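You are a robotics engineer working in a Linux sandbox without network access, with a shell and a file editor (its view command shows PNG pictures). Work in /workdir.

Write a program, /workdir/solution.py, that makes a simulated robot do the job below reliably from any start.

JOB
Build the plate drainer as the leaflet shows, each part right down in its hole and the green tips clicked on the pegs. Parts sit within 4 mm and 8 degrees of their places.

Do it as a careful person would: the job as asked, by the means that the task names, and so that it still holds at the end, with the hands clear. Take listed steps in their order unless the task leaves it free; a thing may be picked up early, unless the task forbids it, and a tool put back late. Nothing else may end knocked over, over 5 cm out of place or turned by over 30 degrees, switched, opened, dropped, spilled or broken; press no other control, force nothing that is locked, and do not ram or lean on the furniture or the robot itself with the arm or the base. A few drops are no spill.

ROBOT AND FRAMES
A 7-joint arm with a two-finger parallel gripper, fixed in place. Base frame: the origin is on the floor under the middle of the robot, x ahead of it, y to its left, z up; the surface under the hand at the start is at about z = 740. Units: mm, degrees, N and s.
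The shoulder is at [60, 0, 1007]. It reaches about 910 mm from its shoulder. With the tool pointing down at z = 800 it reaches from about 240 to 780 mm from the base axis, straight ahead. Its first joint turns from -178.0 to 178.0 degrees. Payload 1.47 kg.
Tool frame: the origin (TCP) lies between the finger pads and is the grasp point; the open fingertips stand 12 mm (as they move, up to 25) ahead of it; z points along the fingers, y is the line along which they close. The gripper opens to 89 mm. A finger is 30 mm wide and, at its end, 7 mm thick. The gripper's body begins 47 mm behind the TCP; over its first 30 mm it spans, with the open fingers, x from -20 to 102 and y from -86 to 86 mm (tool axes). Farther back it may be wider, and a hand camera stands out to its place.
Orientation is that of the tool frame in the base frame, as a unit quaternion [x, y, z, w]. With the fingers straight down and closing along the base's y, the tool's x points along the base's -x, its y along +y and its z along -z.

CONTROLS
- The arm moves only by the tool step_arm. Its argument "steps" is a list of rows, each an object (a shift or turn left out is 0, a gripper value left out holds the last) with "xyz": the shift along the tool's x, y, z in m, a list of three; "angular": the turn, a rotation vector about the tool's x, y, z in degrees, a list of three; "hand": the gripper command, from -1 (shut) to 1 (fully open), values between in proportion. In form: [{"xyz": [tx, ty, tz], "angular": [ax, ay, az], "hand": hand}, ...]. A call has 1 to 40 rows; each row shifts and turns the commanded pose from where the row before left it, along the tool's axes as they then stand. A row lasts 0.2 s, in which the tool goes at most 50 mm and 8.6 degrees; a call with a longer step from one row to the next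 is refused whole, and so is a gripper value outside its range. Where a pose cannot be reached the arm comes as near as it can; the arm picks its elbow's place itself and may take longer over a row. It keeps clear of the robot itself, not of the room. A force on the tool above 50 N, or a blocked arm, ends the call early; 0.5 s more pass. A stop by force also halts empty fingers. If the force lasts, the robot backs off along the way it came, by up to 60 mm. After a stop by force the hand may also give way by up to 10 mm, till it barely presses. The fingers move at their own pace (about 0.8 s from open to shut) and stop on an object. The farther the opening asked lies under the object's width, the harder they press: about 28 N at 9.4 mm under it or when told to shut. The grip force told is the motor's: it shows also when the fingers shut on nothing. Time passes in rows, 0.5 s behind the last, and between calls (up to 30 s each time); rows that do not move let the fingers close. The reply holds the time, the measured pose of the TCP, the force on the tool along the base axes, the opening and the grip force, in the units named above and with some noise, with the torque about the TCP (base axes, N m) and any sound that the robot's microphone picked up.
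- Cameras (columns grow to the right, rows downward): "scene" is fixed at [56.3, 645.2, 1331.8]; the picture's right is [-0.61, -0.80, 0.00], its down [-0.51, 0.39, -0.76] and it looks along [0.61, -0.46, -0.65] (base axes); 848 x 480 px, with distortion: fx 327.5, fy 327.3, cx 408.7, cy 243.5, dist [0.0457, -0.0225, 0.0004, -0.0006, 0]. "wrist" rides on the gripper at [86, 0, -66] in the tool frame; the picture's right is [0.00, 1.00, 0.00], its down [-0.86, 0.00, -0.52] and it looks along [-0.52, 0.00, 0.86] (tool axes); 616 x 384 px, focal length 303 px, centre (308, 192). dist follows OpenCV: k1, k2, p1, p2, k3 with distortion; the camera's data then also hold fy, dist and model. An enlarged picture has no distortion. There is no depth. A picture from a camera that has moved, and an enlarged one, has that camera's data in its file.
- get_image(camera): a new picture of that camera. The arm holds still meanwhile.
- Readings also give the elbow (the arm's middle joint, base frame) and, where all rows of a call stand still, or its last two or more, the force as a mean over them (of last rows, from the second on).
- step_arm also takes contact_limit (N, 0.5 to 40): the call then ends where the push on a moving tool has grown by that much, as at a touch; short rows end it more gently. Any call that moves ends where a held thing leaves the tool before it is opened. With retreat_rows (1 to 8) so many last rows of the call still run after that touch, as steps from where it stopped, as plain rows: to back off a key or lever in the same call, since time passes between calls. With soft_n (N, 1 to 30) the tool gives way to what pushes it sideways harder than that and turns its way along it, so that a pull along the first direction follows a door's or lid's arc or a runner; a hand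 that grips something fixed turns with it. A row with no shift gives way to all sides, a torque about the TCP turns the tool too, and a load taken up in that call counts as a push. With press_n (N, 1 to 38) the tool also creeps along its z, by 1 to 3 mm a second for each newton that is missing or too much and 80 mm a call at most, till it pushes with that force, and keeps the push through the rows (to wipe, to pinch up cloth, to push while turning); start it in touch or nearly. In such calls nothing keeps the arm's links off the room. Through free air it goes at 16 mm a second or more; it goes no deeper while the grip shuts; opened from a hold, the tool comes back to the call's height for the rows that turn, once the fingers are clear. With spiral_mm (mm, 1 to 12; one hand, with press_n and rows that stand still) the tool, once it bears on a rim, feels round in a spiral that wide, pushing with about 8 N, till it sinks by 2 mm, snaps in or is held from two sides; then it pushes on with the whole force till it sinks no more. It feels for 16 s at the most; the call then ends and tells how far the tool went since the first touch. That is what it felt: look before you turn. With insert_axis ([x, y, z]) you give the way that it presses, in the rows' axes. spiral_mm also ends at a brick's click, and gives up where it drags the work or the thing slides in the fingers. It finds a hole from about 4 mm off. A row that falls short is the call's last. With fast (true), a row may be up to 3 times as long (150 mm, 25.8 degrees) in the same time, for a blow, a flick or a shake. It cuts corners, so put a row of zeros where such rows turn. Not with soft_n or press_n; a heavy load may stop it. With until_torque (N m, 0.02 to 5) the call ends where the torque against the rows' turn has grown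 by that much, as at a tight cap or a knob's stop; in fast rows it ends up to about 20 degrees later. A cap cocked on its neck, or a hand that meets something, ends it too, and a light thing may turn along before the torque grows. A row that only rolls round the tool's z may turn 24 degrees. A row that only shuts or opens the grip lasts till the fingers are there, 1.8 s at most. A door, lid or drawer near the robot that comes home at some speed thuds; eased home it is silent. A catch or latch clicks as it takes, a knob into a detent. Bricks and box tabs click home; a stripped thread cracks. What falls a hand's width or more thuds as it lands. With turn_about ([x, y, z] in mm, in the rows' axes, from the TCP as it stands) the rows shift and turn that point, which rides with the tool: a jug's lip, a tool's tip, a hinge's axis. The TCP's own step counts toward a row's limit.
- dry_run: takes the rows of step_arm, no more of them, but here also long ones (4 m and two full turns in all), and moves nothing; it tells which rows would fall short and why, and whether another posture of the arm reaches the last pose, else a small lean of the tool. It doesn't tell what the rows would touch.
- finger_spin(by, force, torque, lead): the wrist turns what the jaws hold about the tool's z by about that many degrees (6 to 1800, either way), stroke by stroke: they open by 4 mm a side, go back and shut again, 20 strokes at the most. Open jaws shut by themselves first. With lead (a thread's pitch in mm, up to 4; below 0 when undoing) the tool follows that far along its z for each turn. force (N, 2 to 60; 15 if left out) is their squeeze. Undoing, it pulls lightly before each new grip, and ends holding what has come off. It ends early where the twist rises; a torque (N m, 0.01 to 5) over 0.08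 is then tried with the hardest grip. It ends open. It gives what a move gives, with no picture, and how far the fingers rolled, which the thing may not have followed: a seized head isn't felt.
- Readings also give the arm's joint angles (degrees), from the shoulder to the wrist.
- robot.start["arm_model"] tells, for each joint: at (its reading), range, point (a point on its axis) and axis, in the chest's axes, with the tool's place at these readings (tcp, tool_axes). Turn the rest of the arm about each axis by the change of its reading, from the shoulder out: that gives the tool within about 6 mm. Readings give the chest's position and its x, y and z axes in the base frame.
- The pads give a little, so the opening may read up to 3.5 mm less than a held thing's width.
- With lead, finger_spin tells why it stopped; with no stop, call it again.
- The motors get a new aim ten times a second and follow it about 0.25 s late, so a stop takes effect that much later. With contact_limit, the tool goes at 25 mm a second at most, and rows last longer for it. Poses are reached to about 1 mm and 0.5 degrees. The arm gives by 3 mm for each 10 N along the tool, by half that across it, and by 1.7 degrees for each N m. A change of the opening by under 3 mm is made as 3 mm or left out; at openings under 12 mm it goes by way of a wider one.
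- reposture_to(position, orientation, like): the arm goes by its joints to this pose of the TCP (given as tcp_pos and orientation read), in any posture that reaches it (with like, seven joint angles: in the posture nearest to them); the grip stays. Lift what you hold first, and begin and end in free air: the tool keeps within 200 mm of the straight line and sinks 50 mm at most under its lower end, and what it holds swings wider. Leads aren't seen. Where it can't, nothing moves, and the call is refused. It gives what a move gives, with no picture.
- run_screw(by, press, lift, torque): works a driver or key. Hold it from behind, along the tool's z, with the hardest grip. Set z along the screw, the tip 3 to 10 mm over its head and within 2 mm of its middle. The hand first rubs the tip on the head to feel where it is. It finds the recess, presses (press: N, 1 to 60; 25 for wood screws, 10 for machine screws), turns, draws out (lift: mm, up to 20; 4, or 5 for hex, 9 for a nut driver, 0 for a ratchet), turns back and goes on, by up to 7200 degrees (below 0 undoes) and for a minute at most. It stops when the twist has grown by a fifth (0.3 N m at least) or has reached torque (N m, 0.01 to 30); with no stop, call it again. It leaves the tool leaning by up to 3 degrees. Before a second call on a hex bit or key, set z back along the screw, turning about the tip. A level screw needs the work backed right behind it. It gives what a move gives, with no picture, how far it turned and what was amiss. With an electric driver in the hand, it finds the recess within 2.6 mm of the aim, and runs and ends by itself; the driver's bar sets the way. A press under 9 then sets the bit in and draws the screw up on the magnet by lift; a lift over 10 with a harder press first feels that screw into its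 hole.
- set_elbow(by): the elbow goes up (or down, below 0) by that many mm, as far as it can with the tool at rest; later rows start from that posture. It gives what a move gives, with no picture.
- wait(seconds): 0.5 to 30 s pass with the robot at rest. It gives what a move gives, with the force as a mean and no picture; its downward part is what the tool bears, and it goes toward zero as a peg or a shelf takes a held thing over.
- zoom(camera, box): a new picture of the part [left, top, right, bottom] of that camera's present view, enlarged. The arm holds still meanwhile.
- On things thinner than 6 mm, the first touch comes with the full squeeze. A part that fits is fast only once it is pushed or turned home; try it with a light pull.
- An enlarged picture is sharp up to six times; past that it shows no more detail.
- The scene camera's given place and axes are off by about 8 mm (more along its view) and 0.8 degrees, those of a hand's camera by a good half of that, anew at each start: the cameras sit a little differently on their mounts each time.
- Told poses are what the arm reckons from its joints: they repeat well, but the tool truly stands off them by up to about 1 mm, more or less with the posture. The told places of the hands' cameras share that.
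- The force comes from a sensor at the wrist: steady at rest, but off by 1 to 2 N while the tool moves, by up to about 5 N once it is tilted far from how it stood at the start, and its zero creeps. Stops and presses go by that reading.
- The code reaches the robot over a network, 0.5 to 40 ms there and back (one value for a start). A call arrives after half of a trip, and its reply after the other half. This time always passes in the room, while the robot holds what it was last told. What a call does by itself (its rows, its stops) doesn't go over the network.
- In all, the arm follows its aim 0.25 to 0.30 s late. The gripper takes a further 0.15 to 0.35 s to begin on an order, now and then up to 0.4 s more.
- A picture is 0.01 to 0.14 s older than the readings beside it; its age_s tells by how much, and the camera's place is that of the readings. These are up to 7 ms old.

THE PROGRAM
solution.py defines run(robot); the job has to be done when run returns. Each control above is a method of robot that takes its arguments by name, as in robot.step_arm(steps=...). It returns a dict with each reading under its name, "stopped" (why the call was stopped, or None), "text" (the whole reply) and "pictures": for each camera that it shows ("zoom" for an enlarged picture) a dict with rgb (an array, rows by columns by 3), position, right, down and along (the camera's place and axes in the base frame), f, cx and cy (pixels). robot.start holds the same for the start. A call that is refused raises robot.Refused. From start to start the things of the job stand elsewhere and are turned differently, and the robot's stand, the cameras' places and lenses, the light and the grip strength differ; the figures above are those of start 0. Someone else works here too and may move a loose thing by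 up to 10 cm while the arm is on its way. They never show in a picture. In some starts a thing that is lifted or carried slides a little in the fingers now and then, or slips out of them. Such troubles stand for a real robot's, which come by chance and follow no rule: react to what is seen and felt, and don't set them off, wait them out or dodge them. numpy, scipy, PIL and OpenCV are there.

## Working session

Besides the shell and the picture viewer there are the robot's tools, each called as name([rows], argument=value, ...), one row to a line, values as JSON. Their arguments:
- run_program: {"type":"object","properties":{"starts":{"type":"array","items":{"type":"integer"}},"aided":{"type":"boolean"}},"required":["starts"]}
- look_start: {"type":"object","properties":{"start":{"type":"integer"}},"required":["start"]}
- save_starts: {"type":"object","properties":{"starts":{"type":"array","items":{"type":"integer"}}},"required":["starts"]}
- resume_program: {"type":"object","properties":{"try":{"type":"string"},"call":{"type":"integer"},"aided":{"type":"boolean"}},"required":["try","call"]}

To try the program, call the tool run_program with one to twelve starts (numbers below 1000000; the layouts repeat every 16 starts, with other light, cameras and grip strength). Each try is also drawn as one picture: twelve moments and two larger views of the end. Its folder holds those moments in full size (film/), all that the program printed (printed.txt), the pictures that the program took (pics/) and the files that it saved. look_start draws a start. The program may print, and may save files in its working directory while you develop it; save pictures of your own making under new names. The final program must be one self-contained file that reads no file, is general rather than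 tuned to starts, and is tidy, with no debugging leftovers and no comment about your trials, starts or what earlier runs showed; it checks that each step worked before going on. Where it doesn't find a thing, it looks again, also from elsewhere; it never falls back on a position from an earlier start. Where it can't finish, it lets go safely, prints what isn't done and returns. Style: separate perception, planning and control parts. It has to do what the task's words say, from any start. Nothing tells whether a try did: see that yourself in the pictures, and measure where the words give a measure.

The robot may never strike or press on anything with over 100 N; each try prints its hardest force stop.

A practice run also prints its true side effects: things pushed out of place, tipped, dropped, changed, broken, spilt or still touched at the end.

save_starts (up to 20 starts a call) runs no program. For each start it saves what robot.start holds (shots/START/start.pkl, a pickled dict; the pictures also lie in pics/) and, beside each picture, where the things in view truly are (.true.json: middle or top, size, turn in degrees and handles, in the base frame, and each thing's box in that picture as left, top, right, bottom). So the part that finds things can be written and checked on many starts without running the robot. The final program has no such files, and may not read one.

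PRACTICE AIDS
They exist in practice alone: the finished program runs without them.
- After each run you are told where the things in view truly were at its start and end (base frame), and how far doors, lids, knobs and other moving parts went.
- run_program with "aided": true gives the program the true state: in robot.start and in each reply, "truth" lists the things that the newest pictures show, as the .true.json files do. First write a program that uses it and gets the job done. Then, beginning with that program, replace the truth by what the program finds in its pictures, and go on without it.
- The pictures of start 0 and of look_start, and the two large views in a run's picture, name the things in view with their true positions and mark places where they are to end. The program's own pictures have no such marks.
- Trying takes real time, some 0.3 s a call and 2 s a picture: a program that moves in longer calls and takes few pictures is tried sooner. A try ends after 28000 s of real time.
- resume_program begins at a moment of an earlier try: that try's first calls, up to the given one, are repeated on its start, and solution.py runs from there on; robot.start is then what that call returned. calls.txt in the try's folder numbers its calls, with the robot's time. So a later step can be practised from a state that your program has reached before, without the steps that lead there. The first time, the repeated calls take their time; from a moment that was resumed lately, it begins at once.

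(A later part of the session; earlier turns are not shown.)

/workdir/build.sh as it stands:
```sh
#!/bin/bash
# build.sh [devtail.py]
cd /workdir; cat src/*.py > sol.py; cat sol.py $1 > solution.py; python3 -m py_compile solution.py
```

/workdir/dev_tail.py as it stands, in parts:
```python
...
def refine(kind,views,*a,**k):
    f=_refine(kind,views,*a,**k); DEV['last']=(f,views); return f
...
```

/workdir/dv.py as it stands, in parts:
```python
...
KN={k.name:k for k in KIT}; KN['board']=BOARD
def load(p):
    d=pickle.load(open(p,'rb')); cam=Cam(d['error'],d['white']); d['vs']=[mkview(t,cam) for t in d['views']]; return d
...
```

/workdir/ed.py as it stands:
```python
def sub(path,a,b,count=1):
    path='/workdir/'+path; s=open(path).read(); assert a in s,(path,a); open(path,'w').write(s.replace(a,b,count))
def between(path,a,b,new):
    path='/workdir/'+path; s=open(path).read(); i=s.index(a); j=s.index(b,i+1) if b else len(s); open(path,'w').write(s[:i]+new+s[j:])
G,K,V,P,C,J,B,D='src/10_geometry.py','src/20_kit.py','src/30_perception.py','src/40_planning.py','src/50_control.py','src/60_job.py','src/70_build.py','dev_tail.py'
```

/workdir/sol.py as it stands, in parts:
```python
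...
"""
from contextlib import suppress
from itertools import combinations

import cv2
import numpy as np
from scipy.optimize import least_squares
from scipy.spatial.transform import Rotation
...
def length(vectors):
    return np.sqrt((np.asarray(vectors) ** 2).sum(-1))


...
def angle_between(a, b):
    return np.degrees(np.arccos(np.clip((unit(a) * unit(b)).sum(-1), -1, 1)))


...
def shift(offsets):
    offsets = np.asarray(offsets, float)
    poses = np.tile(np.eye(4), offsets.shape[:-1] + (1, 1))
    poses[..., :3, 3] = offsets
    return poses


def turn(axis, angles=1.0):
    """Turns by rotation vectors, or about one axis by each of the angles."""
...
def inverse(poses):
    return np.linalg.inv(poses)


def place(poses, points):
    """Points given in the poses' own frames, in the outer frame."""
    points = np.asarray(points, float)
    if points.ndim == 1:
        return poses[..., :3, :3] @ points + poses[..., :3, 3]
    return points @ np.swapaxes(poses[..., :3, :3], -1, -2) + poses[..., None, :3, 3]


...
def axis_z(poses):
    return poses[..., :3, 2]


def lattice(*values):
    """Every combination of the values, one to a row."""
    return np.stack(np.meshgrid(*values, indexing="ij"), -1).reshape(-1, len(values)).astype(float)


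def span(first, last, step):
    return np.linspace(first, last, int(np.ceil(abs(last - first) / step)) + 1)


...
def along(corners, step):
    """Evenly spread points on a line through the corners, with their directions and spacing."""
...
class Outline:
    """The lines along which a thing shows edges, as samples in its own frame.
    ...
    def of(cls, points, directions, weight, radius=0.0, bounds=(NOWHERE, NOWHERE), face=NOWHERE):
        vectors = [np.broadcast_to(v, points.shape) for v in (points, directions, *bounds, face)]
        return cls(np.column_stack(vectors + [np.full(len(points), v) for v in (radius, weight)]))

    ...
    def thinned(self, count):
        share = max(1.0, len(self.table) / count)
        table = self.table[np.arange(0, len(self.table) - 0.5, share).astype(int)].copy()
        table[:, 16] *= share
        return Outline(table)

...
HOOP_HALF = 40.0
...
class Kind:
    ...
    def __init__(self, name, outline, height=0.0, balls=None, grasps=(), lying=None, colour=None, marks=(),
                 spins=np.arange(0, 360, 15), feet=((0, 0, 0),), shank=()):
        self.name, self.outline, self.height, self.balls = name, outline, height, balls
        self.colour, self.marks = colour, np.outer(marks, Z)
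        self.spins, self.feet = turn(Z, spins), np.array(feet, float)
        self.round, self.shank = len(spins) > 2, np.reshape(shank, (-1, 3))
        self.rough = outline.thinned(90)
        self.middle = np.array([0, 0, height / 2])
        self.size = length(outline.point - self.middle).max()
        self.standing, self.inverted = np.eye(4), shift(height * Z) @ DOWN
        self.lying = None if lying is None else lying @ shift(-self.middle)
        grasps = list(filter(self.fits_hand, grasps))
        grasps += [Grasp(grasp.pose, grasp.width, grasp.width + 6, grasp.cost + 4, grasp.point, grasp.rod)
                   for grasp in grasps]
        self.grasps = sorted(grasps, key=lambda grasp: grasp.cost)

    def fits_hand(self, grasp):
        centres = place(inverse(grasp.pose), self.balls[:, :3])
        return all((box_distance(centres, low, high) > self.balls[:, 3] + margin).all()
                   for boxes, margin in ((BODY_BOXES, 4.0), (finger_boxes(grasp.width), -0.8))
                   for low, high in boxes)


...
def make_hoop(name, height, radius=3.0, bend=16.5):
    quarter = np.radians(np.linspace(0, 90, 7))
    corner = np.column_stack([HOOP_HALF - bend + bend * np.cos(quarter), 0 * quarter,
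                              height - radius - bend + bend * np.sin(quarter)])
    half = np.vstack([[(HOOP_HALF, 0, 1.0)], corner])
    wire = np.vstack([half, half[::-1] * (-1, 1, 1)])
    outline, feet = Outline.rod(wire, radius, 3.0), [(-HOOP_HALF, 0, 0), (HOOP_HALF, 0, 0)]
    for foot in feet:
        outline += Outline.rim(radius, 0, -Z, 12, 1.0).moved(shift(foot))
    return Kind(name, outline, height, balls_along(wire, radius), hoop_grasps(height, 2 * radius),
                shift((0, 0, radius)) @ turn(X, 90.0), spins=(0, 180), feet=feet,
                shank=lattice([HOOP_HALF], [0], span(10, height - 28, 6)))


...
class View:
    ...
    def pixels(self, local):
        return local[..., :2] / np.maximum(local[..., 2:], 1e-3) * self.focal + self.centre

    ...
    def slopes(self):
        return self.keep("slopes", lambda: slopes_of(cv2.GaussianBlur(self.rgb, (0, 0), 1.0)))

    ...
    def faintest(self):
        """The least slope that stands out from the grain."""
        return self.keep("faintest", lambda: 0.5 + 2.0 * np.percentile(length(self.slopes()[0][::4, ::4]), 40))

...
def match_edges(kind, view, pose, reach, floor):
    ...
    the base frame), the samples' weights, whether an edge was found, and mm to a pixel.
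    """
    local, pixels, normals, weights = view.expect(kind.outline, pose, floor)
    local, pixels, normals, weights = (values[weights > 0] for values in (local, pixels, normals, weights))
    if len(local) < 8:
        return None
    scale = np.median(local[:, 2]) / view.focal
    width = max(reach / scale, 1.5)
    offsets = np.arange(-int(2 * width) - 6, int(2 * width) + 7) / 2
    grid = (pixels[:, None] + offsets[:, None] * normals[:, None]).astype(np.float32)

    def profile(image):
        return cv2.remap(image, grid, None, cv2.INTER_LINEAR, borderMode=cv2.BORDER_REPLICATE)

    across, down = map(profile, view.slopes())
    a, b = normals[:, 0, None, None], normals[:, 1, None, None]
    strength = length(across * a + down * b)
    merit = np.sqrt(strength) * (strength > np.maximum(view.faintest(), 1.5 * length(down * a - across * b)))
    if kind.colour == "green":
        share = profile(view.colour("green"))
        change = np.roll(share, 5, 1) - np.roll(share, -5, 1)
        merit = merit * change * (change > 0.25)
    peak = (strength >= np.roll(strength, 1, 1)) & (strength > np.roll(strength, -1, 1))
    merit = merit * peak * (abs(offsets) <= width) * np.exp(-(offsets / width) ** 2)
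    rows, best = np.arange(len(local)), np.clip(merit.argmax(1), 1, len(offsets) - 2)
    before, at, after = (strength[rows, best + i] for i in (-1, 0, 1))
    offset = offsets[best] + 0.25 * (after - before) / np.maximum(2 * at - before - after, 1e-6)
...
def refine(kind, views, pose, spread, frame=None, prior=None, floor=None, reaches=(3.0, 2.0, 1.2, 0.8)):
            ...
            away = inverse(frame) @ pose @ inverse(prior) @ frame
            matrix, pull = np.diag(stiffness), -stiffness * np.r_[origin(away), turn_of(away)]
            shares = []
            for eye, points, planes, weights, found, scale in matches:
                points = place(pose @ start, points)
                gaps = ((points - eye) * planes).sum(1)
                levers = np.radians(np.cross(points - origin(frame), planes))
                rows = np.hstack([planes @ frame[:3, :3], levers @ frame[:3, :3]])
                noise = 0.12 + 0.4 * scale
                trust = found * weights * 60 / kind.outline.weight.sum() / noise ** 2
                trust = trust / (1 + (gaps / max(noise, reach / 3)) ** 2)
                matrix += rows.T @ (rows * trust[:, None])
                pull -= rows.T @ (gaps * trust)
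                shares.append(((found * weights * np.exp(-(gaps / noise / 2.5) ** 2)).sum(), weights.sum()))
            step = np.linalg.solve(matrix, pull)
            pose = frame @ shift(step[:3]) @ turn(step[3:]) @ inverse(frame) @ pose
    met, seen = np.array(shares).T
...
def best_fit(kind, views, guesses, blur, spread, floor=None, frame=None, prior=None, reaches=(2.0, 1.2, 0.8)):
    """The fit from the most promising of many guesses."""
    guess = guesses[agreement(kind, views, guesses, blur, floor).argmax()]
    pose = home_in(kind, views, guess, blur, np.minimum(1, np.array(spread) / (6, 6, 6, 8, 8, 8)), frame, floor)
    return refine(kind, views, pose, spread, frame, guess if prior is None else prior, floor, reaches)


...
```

View /workdir/tmp/m.png

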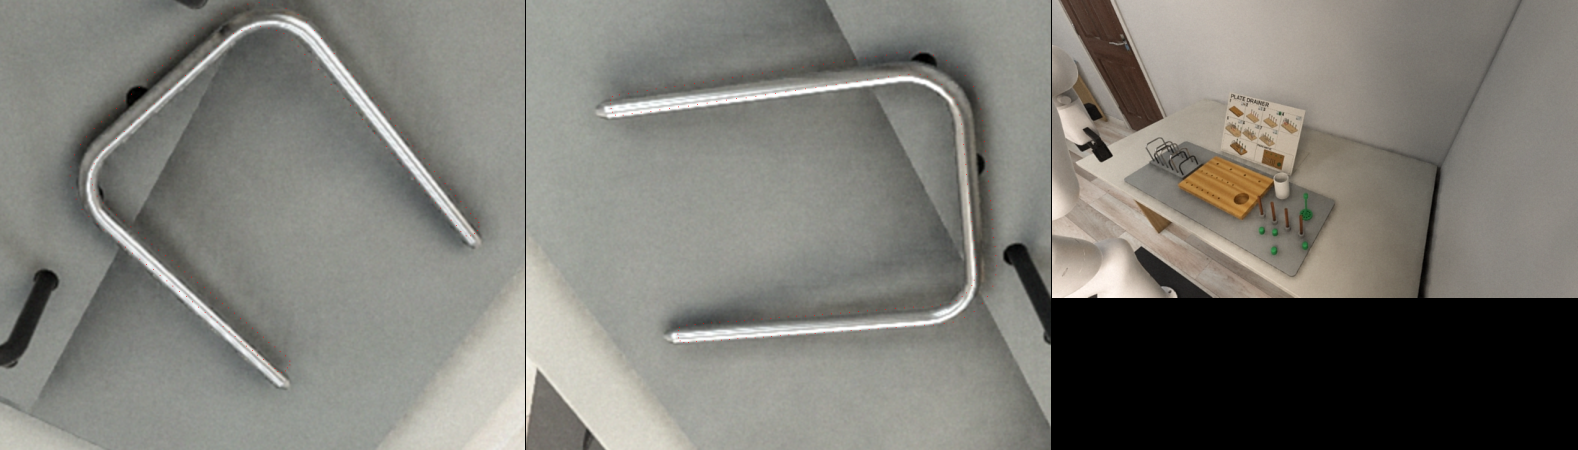

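```bash
cd /workdir && python3 - <<'E'
from ed import *
sub(G,'from contextlib import suppress\n','from contextlib import suppress\nfrom copy import copy\n')
sub(G,'from scipy.optimize','from scipy.ndimage import gaussian_filter1d\nfrom scipy.optimize')
sub(K,'''        self.rough = outline.thinned(90)
''','''        self.rough, self.wire, self.loose = outline.thinned(90), 0.0, self
''')
sub(K,'''    def fits_hand(''','''    def of_wire(self, corners, radius):
        """Shiny wire shows no clear edges against the mat, so a loose one is looked for by its centre line."""
        self.loose = loose = copy(self)
        loose.outline = loose.rough = Outline.of(*along(corners, 4.0))
        loose.wire = radius
        return self

    def fits_hand(''')
sub(K,'''shank=lattice([HOOP_HALF], [0], span(10, height - 28, 6)))''','''shank=lattice([HOOP_HALF], [0], span(10, height - 28, 6))).of_wire(wire, radius)''')
between(V,'    offsets = np.arange(-int(2 * width)','    if kind.colour == "green"','''    count = int(2 * width + 5 * kind.wire / scale) + 6
    offsets = np.arange(-count, count + 1) / 2
    grid = (pixels[:, None] + offsets[:, None] * normals[:, None]).astype(np.float32)

    def profile(image):
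        return cv2.remap(image, grid, None, cv2.INTER_LINEAR, borderMode=cv2.BORDER_REPLICATE)

    across, down = map(profile, view.slopes())
    a, b = normals[:, 0, None, None], normals[:, 1, None, None]
    slope, aslant = across * a + down * b, length(down * a - across * b)
    strength = length(slope)
    if kind.wire:
        # Across a wire the brightness both rises and falls.
        rises, falls, aslant = (gaussian_filter1d(values, 1.6 * kind.wire / scale) for values in
                                (length(np.maximum(slope, 0)), length(np.minimum(slope, 0)), aslant))
        strength = 2 * np.sqrt(rises * falls) * (np.minimum(rises, falls) > 0.2 * np.maximum(rises, falls))
    merit = np.sqrt(strength) * (strength > np.maximum(view.faintest(), 1.5 * aslant))
''')
sub(V,'noise = 0.12 + 0.4 * scale','noise = 0.12 + 0.4 * scale + 0.12 * kind.wire')
E
./build.sh; cat > t30.py <<'E'
from dv import *
for f in sorted(sum([glob.glob(a) for a in sys.argv[1:]],[])):
    d=load(f); n,p=d['items'][0]; k=KN[n]; B=d['board']; rng=np.random.default_rng(0); res=[]
    q0=refine(k,d['vs'],p,(.3,)*6).quality
    for i in range(4):
        c=shift(place(p,k.middle)); q=c@shift(rng.normal(size=3)*2)@turn(rng.normal(size=3)*2)@inverse(c)@p
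        res.append(best_fit(k.loose,d['vs'],q[None],2.5,(5,5,5,8,8,8),reaches=(3,2,1.5)))
    b=max(res,key=lambda f:f.quality); m=np.array([place(inverse(B)@f.pose,k.middle) for f in res])
    if q0>.5 or b.quality>.5: print(f[9:-12],'edge %.2f wire %.2f'%(q0,b.quality),place(inverse(B)@b.pose,k.middle).round(1),angle_between(axis_z(b.pose),Z).round(),'scatter %.1f'%np.ptp(m,axis=0).max())
E
python3 t30.py 'runs/021_*/o*_hoop*_inspect.pkl' 'runs/019_*/o*_hoop*_inspect.pkl'; ls runs/021_*/o*_hoop*_inspect.pkl | wc -l
```

```text
start12/o033_hoop1 edge 0.46 wire 0.52 [-118.2   81.9   43.4] 92.0 scatter 3.8
start12/o035_hoop1 edge 0.41 wire 0.76 [-116.3   82.9   31.5] 91.0 scatter 3.8
start12/o037_hoop1 edge 0.65 wire 0.83 [ -8.9 419.1  26.8] 5.0 scatter 0.4
start12/o038_hoop1 edge 0.56 wire 0.73 [-12.2 428.9  16.8] 4.0 scatter 5.0
start12/o045_hoop2 edge 0.58 wire 0.83 [-29.9 283.3  26.4] 75.0 scatter 0.0
start12/o047_hoop2 edge 0.47 wire 0.63 [ 51.8 295.8  26.1] 6.0 scatter 6.2
start12/o053_hoop3 edge 0.65 wire 0.76 [-26.  286.   24.4] 71.0 scatter 0.0
start12/o054_hoop3 edge 0.48 wire 0.51 [-23.5 436.6  13.6] 5.0 scatter 11.8
start12/o055_hoop3 edge 0.42 wire 0.53 [ -3.1 401.5 -15.1] 83.0 scatter 4.8
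start12/o058_hoop3 edge 0.58 wire 0.83 [  58.  -342.1  -16.5] 90.0 scatter 0.0
start12/o064_hoop4 edge 0.35 wire 0.67 [-185.5  351.7   34.7] 2.0 scatter 2.1
start12/o065_hoop4 edge 0.59 wire 0.67 [ -6.3 404.6  23.9] 90.0 scatter 7.9
start12/o066_hoop4 edge 0.69 wire 0.89 [-39.1 249.5  16.7] 72.0 scatter 0.0
start12/o069_hoop4 edge 0.53 wire 0.95 [-101.8  321.5  -10.8] 81.0 scatter 6.8
start12/o073_hoop4 edge 0.55 wire 0.79 [-101.1  320.   -15.1] 80.0 scatter 1.7
start12/o078_hoop4 edge 0.59 wire 0.48 [ -3.9 443.9  17.9] 6.0 scatter 10.1
start12/o080_hoop4 edge 0.43 wire 0.57 [-15.7 374.6   3.3] 5.0 scatter 22.5
start12/o091_hoop4 edge 0.45 wire 0.73 [ 143.5 -234.3   10.5] 90.0 scatter 1.4
start12/o096_hoop4 edge 0.39 wire 0.60 [  95.4 -400.4  -31.8] 85.0 scatter 2.4
start12/o098_hoop4 edge 0.52 wire 0.94 [ 151.1 -361.3   -1.4] 96.0 scatter 7.4
start12/o102_hoop4 edge 0.44 wire 0.59 [  95.  -400.8  -24.7] 91.0 scatter 0.2
start12/o106_hoop4 edge 0.33 wire 0.58 [ 234.1 -231.3    9.2] 81.0 scatter 4.8
start12/o110_hoop4 edge 0.45 wire 0.54 [ 174.3 -138.6   39.5] 84.0 scatter 16.6
start12/o118_hoop4 edge 0.53 wire 0.82 [-99.2 319.2 -18.1] 81.0 scatter 0.1
start12/o121_hoop4 edge 0.46 wire 0.56 [108.6 389.6 -27.7] 90.0 scatter 0.3
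start12/o131_hoop6 edge 0.57 wire 0.86 [-87.  314.5 -13.9] 76.0 scatter 2.4
start12/o132_hoop6 edge 0.75 wire 0.99 [149.3 194.5   2.9] 3.0 scatter 3.8
start12/o137_hoop6 edge 0.50 wire 0.34 [122.3  33.6  13.3] 13.0 scatter 6.5
start12/o138_hoop6 edge 0.61 wire 0.59 [ 11.5 214.2 -19.1] 89.0 scatter 6.4
start14/o053_hoop2 edge 0.61 wire 0.65 [156.2 382.1 -29.1] 83.0 scatter 1.5
start14/o054_hoop2 edge 0.60 wire 0.52 [ -8.5 425.3  32.7] 2.0 scatter 7.5
start14/o055_hoop2 edge 0.52 wire 0.48 [-22.8 422.2  28.7] 11.0 scatter 8.9
start14/o057_hoop2 edge 0.49 wire 0.74 [ -21.8 -248.6  -13.9] 82.0 scatter 0.6
start14/o059_hoop2 edge 0.59 wire 0.88 [ -20.7 -248.4   -9.2] 84.0 scatter 0.2
start14/o060_hoop2 edge 0.46 wire 0.55 [ -43.5 -119.6    2.1] 92.0 scatter 9.0
start14/o074_hoop4 edge 0.65 wire 0.71 [172.8 117.5  -4.4] 91.0 scatter 14.2
start14/o075_hoop4 edge 0.38 wire 0.56 [169.3 127.3  10.7] 90.0 scatter 3.5
start2/o065_hoop2 edge 0.60 wire 0.66 [106.2 375.  -21.3] 91.0 scatter 0.3
start2/o067_hoop2 edge 0.30 wire 0.69 [137.8 186.7  10.9] 91.0 scatter 3.5
start2/o076_hoop5 edge 0.57 wire 0.64 [-10.3 172.   -1.3] 91.0 scatter 1.7
start2/o077_hoop5 edge 0.47 wire 0.63 [107.4  48.7   5.2] 11.0 scatter 5.8
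start2/o087_hoop6 edge 0.27 wire 0.63 [142.1 186.4  -4.1] 21.0 scatter 8.6
start2/o095_hoop6 edge 0.42 wire 0.72 [ -45.4 -136.8    0.8] 91.0 scatter 0.4
start2/o096_hoop6 edge 0.55 wire 0.42 [   5.2 -117.7   28.9] 159.0 scatter 8.4
start2/o100_hoop6 edge 0.43 wire 0.72 [ -45.3 -136.4    1.4] 91.0 scatter 0.4
start2/o101_hoop6 edge 0.40 wire 0.61 [ 171.7 -102.8    0.1] 27.0 scatter 19.0
start2/o103_hoop6 edge 0.51 wire 0.50 [ -45.4 -142.1    1.1] 89.0 scatter 8.1
start2/o104_hoop6 edge 0.39 wire 0.51 [67.7 -6.1 50. ] 3.0 scatter 9.1
start2/o105_hoop6 edge 0.33 wire 0.61 [102.1 -17.4  37.2] 8.0 scatter 8.1
start2/o107_hoop6 edge 0.51 wire 0.72 [ -46.8 -138.8   -2. ] 93.0 scatter 0.1
start2/o109_hoop6 edge 0.41 wire 0.68 [ 148.1 -170.8    4.5] 21.0 scatter 6.8
start2/o113_hoop6 edge 0.42 wire 0.57 [216.  160.8  -7.7] 119.0 scatter 5.3
start2/o114_hoop6 edge 0.23 wire 0.53 [139.8 213.9  10. ] 9.0 scatter 3.4
start2/o125_hoop6 edge 0.36 wire 0.52 [ 147.1 -148.6    1.7] 6.0 scatter 3.8
start2/o127_hoop6 edge 0.42 wire 0.72 [ -45.2 -136.8    0.9] 91.0 scatter 0.7
start2/o129_hoop6 edge 0.33 wire 0.60 [-162.5 -350.6   56.6] 99.0 scatter 4.9
start2/o133_hoop6 edge 0.46 wire 0.59 [ -52.3 -139.2   -9.4] 91.0 scatter 14.4
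start2/o134_hoop6 edge 0.39 wire 0.51 [107.7 -41.5  10. ] 2.0 scatter 7.8
start2/o135_hoop6 edge 0.30 wire 0.55 [106.  -27.6  42.8] 10.0 scatter 7.0
start2/o138_hoop6 edge 0.68 wire 0.72 [100.9 384.7 -28.6] 85.0 scatter 3.4
start2/o139_hoop6 edge 0.37 wire 0.61 [147.  198.2  10. ] 8.0 scatter 2.5
start5/o062_hoop7 edge 0.78 wire 0.56 [-16.8 323.8  -9.7] 91.0 scatter 1.3
119
```

```bash
cd /workdir && ls && wc -l src/*.py && cat src/10_geometry.py src/20_kit.py
```

```text
__pycache__
ba0.py
build.sh
dev_survey.py
dev_tail.py
dev_x.py
dv.py
ed.py
lf.sh
lg.sh
lib0.py
meas.py
mkdev.py
mont.py
pics
runs
shots
sol.py
solution.py
src
start0
t1.py
t10.py
t11.py
t12.py
t13.py
t14.py
t15.py
t16.py
t17.py
t18.py
t19.py
t2.py
t20.py
t21.py
t22.py
t23.py
t24.py
t25.py
t26.py
t27.py
t28.py
t29.py
t3.py
t30.py
t4.py
t5.py
t6.py
t7.py
t8.py
t9.py
tmp
  209 src/10_geometry.py
  244 src/20_kit.py
  524 src/30_perception.py
  378 src/40_planning.py
  176 src/50_control.py
  188 src/60_job.py
  306 src/70_build.py
 2025 total
"""Builds the plate drainer: pegs, green tips, tall hoops, low hoops, pot, drain insert.

Lengths are mm, angles degrees. A pose is a 4 x 4 matrix in the base frame; most
helpers also take stacks of poses.
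"""
from contextlib import suppress
from copy import copy
from itertools import combinations

import cv2
import numpy as np
from scipy.ndimage import gaussian_filter1d
from scipy.optimize import least_squares
from scipy.spatial.transform import Rotation

# =============================================================================
# Geometry
# =============================================================================

X, Y, Z = np.eye(3)
NOWHERE = np.zeros(3)


class Trouble(Exception):
    """A step that could not be done."""


def length(vectors):
    return np.sqrt((np.asarray(vectors) ** 2).sum(-1))


def unit(vectors):
    return vectors / (length(vectors)[..., None] + 1e-12)


def wrap(angle):
    return (angle + 180.0) % 360.0 - 180.0


def angle_between(a, b):
    return np.degrees(np.arccos(np.clip((unit(a) * unit(b)).sum(-1), -1, 1)))


def heading(vectors):
    return np.degrees(np.arctan2(vectors[..., 1], vectors[..., 0]))


def shift(offsets):
    offsets = np.asarray(offsets, float)
    poses = np.tile(np.eye(4), offsets.shape[:-1] + (1, 1))
    poses[..., :3, 3] = offsets
    return poses


def turn(axis, angles=1.0):
    """Turns by rotation vectors, or about one axis by each of the angles."""
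    vectors = np.asarray(angles, float)[..., None] * np.asarray(axis, float)
    poses = shift(np.zeros(vectors.shape))
    matrices = Rotation.from_rotvec(vectors.reshape(-1, 3), degrees=True).as_matrix()
    poses[..., :3, :3] = matrices.reshape(vectors.shape + (3,))
    return poses


def turn_of(poses):
    vectors = Rotation.from_matrix(poses[..., :3, :3].reshape(-1, 3, 3)).as_rotvec(degrees=True)
    return vectors.reshape(poses.shape[:-2] + (3,))


def swing(a, b):
    """Rotation vector of the smallest turn from direction a to direction b."""
    return unit(np.cross(a, b)) * angle_between(a, b)[..., None]


def pose_from(axes, position):
    left, _, right = np.linalg.svd(np.array(axes, float).T)
    pose = shift(position)
    pose[:3, :3] = left @ right
    return pose


def inverse(poses):
    return np.linalg.inv(poses)


def place(poses, points):
    """Points given in the poses' own frames, in the outer frame."""
    points = np.asarray(points, float)
    if points.ndim == 1:
        return poses[..., :3, :3] @ points + poses[..., :3, 3]
    return points @ np.swapaxes(poses[..., :3, :3], -1, -2) + poses[..., None, :3, 3]


def origin(poses):
    return poses[..., :3, 3]


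def axis_z(poses):
    return poses[..., :3, 2]


def lattice(*values):
    """Every combination of the values, one to a row."""
    return np.stack(np.meshgrid(*values, indexing="ij"), -1).reshape(-1, len(values)).astype(float)


def span(first, last, step):
    return np.linspace(first, last, int(np.ceil(abs(last - first) / step)) + 1)


def variants(pose, frame, x=(0,), y=(0,), z=(0,), about_x=(0,), about_y=(0,)):
    """The pose under every combination of these shifts and turns in the frame."""
    moves = lattice(x, y, z, about_x, about_y, [0])
    return frame @ shift(moves[:, :3]) @ turn(moves[:, 3:]) @ inverse(frame) @ pose


def along(corners, step):
    """Evenly spread points on a line through the corners, with their directions and spacing."""
    corners = np.asarray(corners, float)
    way = np.r_[0, np.cumsum(length(np.diff(corners, axis=0)))]
    count = max(1, round(way[-1] / step))
    marks = (np.arange(count) + 0.5) * way[-1] / count
    points = np.column_stack([np.interp(marks, way, column) for column in corners.T])
    directions = unit(np.diff(corners, axis=0))[np.searchsorted(way, marks) - 1]
    return points, directions, way[-1] / count


def circle(radius, height, count, centre=(0, 0)):
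    angles = np.radians(np.arange(count) * 360.0 / count)
    return np.column_stack([centre[0] + radius * np.cos(angles), centre[1] + radius * np.sin(angles),
                            np.full(count, height)])


def box_distance(points, low, high):
    """Signed distance of points from an axis-parallel box."""
    out = np.maximum(low - points, points - high)
    return length(np.maximum(out, 0)) + np.minimum(out.max(-1), 0)


class Outline:
    """The lines along which a thing shows edges, as samples in its own frame.

    A sample is a point of a centre line, its direction and the radius of the rounding
    about it. The edge lies where the line of sight grazes that rounding. It counts while
    its outward normal lies within two bounds and its face is turned to the camera.
    """

    def __init__(self, table=np.zeros((0, 17))):
        self.table = table
        self.point, self.direction, self.bound_a, self.bound_b, self.face = (
            table[:, 3 * i:3 * i + 3] for i in range(5))
        self.radius, self.weight = table[:, 15], table[:, 16]

    def __add__(self, other):
        return Outline(np.vstack([self.table, other.table]))

    @classmethod
    def of(cls, points, directions, weight, radius=0.0, bounds=(NOWHERE, NOWHERE), face=NOWHERE):
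        vectors = [np.broadcast_to(v, points.shape) for v in (points, directions, *bounds, face)]
        return cls(np.column_stack(vectors + [np.full(len(points), v) for v in (radius, weight)]))

    @classmethod
    def rod(cls, corners, radius, step):
        points, directions, spacing = along(corners, step)
        return cls.of(points, directions, spacing, radius) + cls.of(points, -directions, spacing, radius)

    @classmethod
    def rim(cls, radius, height, way, count, rounding=0.0):
        """The end of a turned part, as far as it is on the silhouette; way is Z or -Z."""
        points = circle(radius - rounding, height - way[2] * rounding, count)
        outward = circle(1, 0, count)
        sides = [cls.of(points, sign * np.cross(Z, outward), 2 * np.pi * radius / count, rounding,
                        (outward, way)) for sign in (1, -1)]
        return sides[0] + sides[1]

    @classmethod
    def ring(cls, radius, height, face, count, centre=(0, 0)):
        """A sharp round edge on a flat face."""
        return cls.of(circle(radius, height, count, centre), np.cross(Z, circle(1, 0, count)),
                      2 * np.pi * radius / count, face=face)

    @classmethod
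    def rectangle(cls, low, high, step):
        """Sharp straight edges on the face z = 0."""
        corners = [(x, y, 0) for x, y in (low, (high[0], low[1]), high, (low[0], high[1]), low)]
        return cls.of(*along(corners, step), face=Z)

    def moved(self, pose):
        vectors = [v @ pose[:3, :3].T for v in (self.direction, self.bound_a, self.bound_b, self.face)]
        return Outline(np.column_stack([place(pose, self.point), *vectors, self.radius, self.weight]))

    def thinned(self, count):
        share = max(1.0, len(self.table) / count)
        table = self.table[np.arange(0, len(self.table) - 0.5, share).astype(int)].copy()
        table[:, 16] *= share
        return Outline(table)

    def seen_from(self, eyes):
        """Edge points, their outward normals and their visible lengths (0 where unseen)."""
        sight = self.point - eyes[..., None, :]
        normals = np.cross(self.direction, sight)
        aside = length(normals) + 1e-9
        normals /= aside[..., None]
        seen = (((normals * self.bound_a).sum(-1) >= 0) & ((normals * self.bound_b).sum(-1) >= 0)
                & ((sight * self.face).sum(-1) <= 0) & (aside > 1.1 * self.radius))
        grazed = self.radius / np.sqrt(np.maximum(1 - (self.radius / aside) ** 2, 0.1))
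        points = self.point + grazed[..., None] * normals
        return points, normals, seen * self.weight * aside / length(sight)


# =============================================================================
# The kit and the hand: sizes and shapes
# =============================================================================

TABLE_GUESS = 740.0
BOARD_HALF = np.array([105.0, 170.0])
BOARD_THICKNESS = 26.0
MAT_HALF = np.array([165.0, 440.0])
MAT_THICKNESS = 10.0
HOLE_DEPTH = 18.5
HOOP_HALF = 40.0
HOLDER_HEIGHT = 16.0
RACK_PITCH = 33.0
LEAFLET_HALF, LEAFLET_HEIGHT, LEAFLET_SLOPE = 210.0, 297.0, 60.0

# Seats in the board's frame: origin amid its top, x toward the peg row, y away from the recess.
PEG_SEATS = [(68.0, y) for y in (-120.0, -40.0, 40.0, 120.0)]
HOOP_SEATS = [(-40.0, 145.0 - 30.0 * i) for i in range(7)]
POT_SEAT = (-40.0, -115.0)
HOOP_HOLES = [(x + side * HOOP_HALF, y) for x, y in HOOP_SEATS for side in (-1, 1)]
HOLES = np.array([(x, y, 0.0) for x, y in HOOP_HOLES + PEG_SEATS])

DOWN = turn(X, 180.0)
CAMERA_IN_TOOL = pose_from([(0, 1, 0), (-0.856, 0, -0.517), (-0.517, 0, 0.856)], (86.5, 0, -66.7))
WIDEST = 88.8
PAD_HALF = 15.0


def fingertip(opening):
    """How far the fingertips stand ahead of the TCP; the fingers swing on 55 mm links."""
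    return np.sqrt(55.0 ** 2 - (opening / 2 - 8.2) ** 2) - 29.4


def finger_boxes(opening):
    """Pads first, then the bars and links behind them, as (low, high) corners in the tool frame."""
    gap, tip = opening / 2, fingertip(opening)
    boxes = []
    for half, inner, outer, back, front in ((PAD_HALF, gap, gap + 7, 42, 0), (9, gap + 7, gap + 14.5, 40, 11),
                                            (15, gap, gap + 18, 58, 36), (15, gap, gap + 35, 66, 52),
                                            (12, 0, gap + 55, 105, 62)):
        boxes += [((-half, inner, tip - back), (half, outer, tip - front)),
                  ((-half, -outer, tip - back), (half, -inner, tip - front))]
    return np.array(boxes, float)


BODY_BOXES = np.array([((-27, -58, -100), (27, 58, -47)), ((-40, -58, -170), (40, 58, -100)),
                       ((66, -16, -90), (108, 16, -46)), ((30, -8, -145), (85, 8, -75)),
                       ((-68, -25, -160), (-35, 25, -90)), ((-50, -50, -290), (50, 50, -170))], float)


class Grasp:
    """A way to hold a part: the tool's pose in the part's frame, the width held and the opening
    with which the fingers come and go. The pads bear about a point on a rod of the part."""

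    def __init__(self, pose, width, opening, cost=0.0, point=NOWHERE, rod=Z):
        self.pose, self.width, self.opening, self.cost = pose, width, opening, cost
        self.point, self.rod = point, rod


def end_grasps(level, width, opening, sideways=(0,), cost=0.0):
    """Hold something round along z from above, with the fingertips down to level."""
    return [Grasp(shift(level * Z) @ DOWN @ turn(Y, tilt) @ shift((aside, 0, -fingertip(width))), width, opening,
                  cost + abs(tilt) / 30 + abs(aside) / 10, (level + 10) * Z)
            for tilt, aside in lattice((0, -15, 15, -30, 30), sideways)]


def side_grasps(level, width, opening, depth, cost=0.0, tilts=(45, 60, 75, 90, 105, 120, 135, 150)):
    """Hold something round along z about level, the pads' leading corner depth past its axis.
    The tool is tilted from the z axis, with its camera to either side."""
    grasps = []
    for tilt, flip in lattice(tilts, (0, 180)):
        sin, cos = np.sin(np.radians(tilt)), np.cos(np.radians(tilt))
        # The axis crosses the pad from its leading side edge to its end, or to its other side edge.
        start = depth * cos / sin
        end = -np.copysign(min(depth * sin / max(abs(cos), 1e-6), 2 * PAD_HALF / sin - abs(start)), cos)
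        corner = np.array([-depth, 0, level - (start + end) / 2])
        pad_end = corner + np.copysign(PAD_HALF, cos) * np.array([cos, 0, -sin])
        pose = shift(pad_end) @ DOWN @ turn(Y, -tilt) @ turn(Z, flip) @ shift((0, 0, -fingertip(width)))
        grasps.append(Grasp(pose, width, opening, cost + tilt / 30, level * Z))
    return grasps


def hoop_grasps(height, wire):
    """By the bar, best rolled so that the camera sees both feet; else by a leg, which for a flat hoop has
    to do with the very ends of the fingers."""
    grasps, bar = [], (height - wire / 2) * Z
    for roll, cost in ((10, 2.5), (20, 0.0), (32, 0.5), (45, 1.2), (60, 5.0), (90, 7.0), (120, 7.0), (150, 7.0)):
        for side, pitch in lattice((-1, 1), (-30, -15, 0, 15, 30) if roll < 50 else (-25, 0, 25)):
            pose = shift(bar) @ DOWN @ turn(X, side * roll) @ turn(Y, pitch) @ shift((9.0 - fingertip(wire)) * Z)
            grasps.append(Grasp(pose, wire, wire + 12, cost + abs(pitch) / 20, bar, X))
    for level, depth, cost in ((height - 30, wire / 2 - 0.8, 3.0), (height - 35, 8.0, 2.5), (16, 8.0, 5.0)):
        for side in (-1, 1):
            leg = shift(side * HOOP_HALF * X)
            grasps += [Grasp(leg @ turn(Z, 90.0) @ grasp.pose, wire, grasp.opening, grasp.cost, place(leg, grasp.point))
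                       for grasp in side_grasps(level, wire, wire + 14, depth, cost)]
    return grasps


def balls_along(corners, radius):
    points = along(corners, radius * 1.5)[0]
    return np.column_stack([points, np.full(len(points), radius)])


def balls_round(radius, height, size):
    points = circle(radius - size, height, int(4 * radius / size))
    return np.column_stack([points, np.full(len(points), size)])


class Kind:
    """A kind of thing. A part's frame has z up and its origin under the part as it stands.

    Its outline is for seeing it and its balls for keeping clear of it. The marks are heights on
    its axis at which it has its colour; its stances are the ways it can rest on a level top. Its
    shank holds points along a straight stretch of it, which runs along z. For tight places, each
    grasp is also there with a narrow opening.
    """

    def __init__(self, name, outline, height=0.0, balls=None, grasps=(), lying=None, colour=None, marks=(),
                 spins=np.arange(0, 360, 15), feet=((0, 0, 0),), shank=()):
        self.name, self.outline, self.height, self.balls = name, outline, height, balls
        self.colour, self.marks = colour, np.outer(marks, Z)
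        self.spins, self.feet = turn(Z, spins), np.array(feet, float)
        self.round, self.shank = len(spins) > 2, np.reshape(shank, (-1, 3))
        self.rough, self.wire, self.loose = outline.thinned(90), 0.0, self
        self.middle = np.array([0, 0, height / 2])
        self.size = length(outline.point - self.middle).max()
        self.standing, self.inverted = np.eye(4), shift(height * Z) @ DOWN
        self.lying = None if lying is None else lying @ shift(-self.middle)
        grasps = list(filter(self.fits_hand, grasps))
        grasps += [Grasp(grasp.pose, grasp.width, grasp.width + 6, grasp.cost + 4, grasp.point, grasp.rod)
                   for grasp in grasps]
        self.grasps = sorted(grasps, key=lambda grasp: grasp.cost)

    def of_wire(self, corners, radius):
        """Shiny wire shows no clear edges against the mat, so a loose one is looked for by its centre line."""
        self.loose = loose = copy(self)
        loose.outline = loose.rough = Outline.of(*along(corners, 4.0))
        loose.wire = radius
        return self

    def fits_hand(self, grasp):
        centres = place(inverse(grasp.pose), self.balls[:, :3])
        return all((box_distance(centres, low, high) > self.balls[:, 3] + margin).all()
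                   for boxes, margin in ((BODY_BOXES, 4.0), (finger_boxes(grasp.width), -0.8))
                   for low, high in boxes)


def make_peg(radius=5.0, height=115.0):
    outline = (Outline.rod([(0, 0, 3), (0, 0, height - 3)], radius, 3.0)
               + Outline.rim(radius - 0.3, height, Z, 24, 2.0) + Outline.rim(radius - 0.3, 0, -Z, 24, 2.0))
    grasps = end_grasps(height - 28, 2 * radius, 28.0)
    for level, cost in ((height - 25, 0.0), (height / 2, 3.0), (height - 9, 5.0)):
        grasps += side_grasps(level, 2 * radius, 28.0, radius - 1.0, cost)
    return Kind("peg", outline, height, balls_along([(0, 0, 1), (0, 0, height - 1)], radius), grasps,
                shift((0, 0, radius)) @ turn(Y, 90.0), "brown", (35, 70, 105),
                shank=lattice([0], [0], span(15, height / 2, 5)))


def make_tip(radius=9.5, height=21.5, rounding=5.5):
    outline = (Outline.rod([(0, 0, 0), (0, 0, height - rounding)], radius, 1.5)
               + Outline.rim(radius, height, Z, 32, rounding) + Outline.rim(radius, 0, -Z, 32))
    balls = np.vstack([[(0, 0, height - radius, radius)], balls_round(radius, 2.5, 2.5)])
    grasps = (end_grasps(5.0, 2 * radius, 36.0, (0, -7, 7, -11, 11)) + end_grasps(11.5, 2 * radius, 36.0, cost=3.0)
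              + side_grasps(9.0, 2 * radius, 36.0, radius - 2.0))
    for level in (-5.0, 2.0, 16.0, 22.0):
        grasps += side_grasps(level, 2 * radius, 36.0, radius - 2.0, 4.0, tilts=[90])
    return Kind("tip", outline, height, balls, grasps, shift((0, 0, radius)) @ turn(Y, 90.0), "green", (6, 15))


def make_hoop(name, height, radius=3.0, bend=16.5):
    quarter = np.radians(np.linspace(0, 90, 7))
    corner = np.column_stack([HOOP_HALF - bend + bend * np.cos(quarter), 0 * quarter,
                              height - radius - bend + bend * np.sin(quarter)])
    half = np.vstack([[(HOOP_HALF, 0, 1.0)], corner])
    wire = np.vstack([half, half[::-1] * (-1, 1, 1)])
    outline, feet = Outline.rod(wire, radius, 3.0), [(-HOOP_HALF, 0, 0), (HOOP_HALF, 0, 0)]
    for foot in feet:
        outline += Outline.rim(radius, 0, -Z, 12, 1.0).moved(shift(foot))
    return Kind(name, outline, height, balls_along(wire, radius), hoop_grasps(height, 2 * radius),
                shift((0, 0, radius)) @ turn(X, 90.0), spins=(0, 180), feet=feet,
                shank=lattice([HOOP_HALF], [0], span(10, height - 28, 6))).of_wire(wire, radius)


def make_pot(radius=29.0, height=95.0, wall=3.0):
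    outline = (Outline.rod([(0, 0, 3), (0, 0, height)], radius, 4.0) + Outline.rim(radius, 0, -Z, 40, 2.5)
               + Outline.rim(radius, height, Z, 40) + Outline.ring(radius - wall, height, Z, 32))
    balls = [balls_round(radius, level, 3.0) for level in (3.0, height - 3)]
    balls += [balls_round(radius, level, 5.0) for level in span(14, height - 14, 12)]
    grasps = (end_grasps(height - 32, 2 * radius, 82.0) + side_grasps(height - 25, 2 * radius, 82.0, 14.0)
              + side_grasps(28.0, 2 * radius, 82.0, 14.0, cost=2.0))
    return Kind("pot", outline, height, np.vstack(balls), grasps, shift((0, 0, radius)) @ turn(Y, 90.0))


def make_insert(radius=24.5, height=118.0, stem=3.5, knob=8.0, neck=98.0, disc=3.0):
    outline = (Outline.rim(radius, 0, -Z, 40) + Outline.rim(radius, disc, Z, 40)
               + Outline.rod([(0, 0, 25), (0, 0, neck - 5)], stem, 4.0) + Outline.rim(knob, neck, -Z, 20, 2.0)
               + Outline.rod([(0, 0, neck + 2), (0, 0, height - 3)], knob, 3.0)
               + Outline.rim(knob, height, Z, 20, 3.0))
    balls = np.vstack([balls_round(radius, 3.0, 3.0), balls_along([(0, 0, 3), (0, 0, neck)], stem),
                       [(0, 0, neck + knob, knob), (0, 0, height - knob, knob)]])
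    grasps = (end_grasps(neck + 2, 2 * knob, 40.0) + side_grasps(height - 10, 2 * knob, 40.0, knob - 2.0)
              + side_grasps(50.0, 2 * stem, 32.0, 9.0, cost=2.0))
    droop = np.degrees(np.arcsin((radius - knob) / (height - 5)))
    return Kind("insert", outline, height, balls, grasps,
                shift((0, 0, (radius + knob) / 2 - 0.3)) @ turn(Y, 90.0 + droop), "green", (2, height - 10),
                shank=lattice([0], [0], span(20, neck - 10, 6)))


def make_board():
    outline = Outline.rectangle(-BOARD_HALF, BOARD_HALF, 12.0) + Outline.ring(29.3, 0, Z, 24, POT_SEAT)
    for centres, radius in ((HOOP_HOLES, 3.6), (PEG_SEATS, 5.4)):
        for centre in centres:
            outline += Outline.ring(radius, 0, Z, 10, centre)
    return Kind("board", outline)


PEG, TIP, POT, INSERT = make_peg(), make_tip(), make_pot(), make_insert()
TALL_HOOP, LOW_HOOP = make_hoop("tall hoop", 108.0), make_hoop("low hoop", 76.0)
KIT = {PEG: 4, INSERT: 1, POT: 1, TIP: 4, TALL_HOOP: 4, LOW_HOOP: 3}
HELD_UPRIGHT = (PEG, TALL_HOOP, LOW_HOOP)
BOARD = make_board()
SHANK = Kind("shank", Outline.rod([(0, 0, -15), (0, 0, 15)], 3.0, 3.0))
MAT = Kind("mat", Outline.rectangle(-MAT_HALF, MAT_HALF, 20.0))
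LEAFLET = Kind("leaflet", Outline.rectangle((-LEAFLET_HALF, 0), (LEAFLET_HALF, LEAFLET_HEIGHT), 15.0))


class Seat:
    """A place for a part. Its mouth lies on the board or on the part in the host seat, and the
    part goes in by depth."""

    def __init__(self, name, kind, mouth, depth=HOLE_DEPTH, host=None):
        self.name, self.kind, self.mouth, self.depth, self.host = name, kind, mouth, depth, host
        self.part = None


def leaflet_steps():
    """The seats, in the leaflet's order."""
    pegs = [Seat(f"peg {i + 1}", PEG, (*spot, 0)) for i, spot in enumerate(PEG_SEATS[::-1])]
    tips = [Seat(f"tip {i + 1}", TIP, (0, 0, PEG.height), 12.5, peg) for i, peg in enumerate(pegs)]
    hoops = [Seat(f"hoop {i + 1}", TALL_HOOP if i < 4 else LOW_HOOP, (*spot, 0)) for i, spot in enumerate(HOOP_SEATS)]
    pot = Seat("pot", POT, (*POT_SEAT, 0))
    return pegs + tips + hoops + [pot, Seat("insert", INSERT, (0, 0, POT.height), 89.0, pot)]
```

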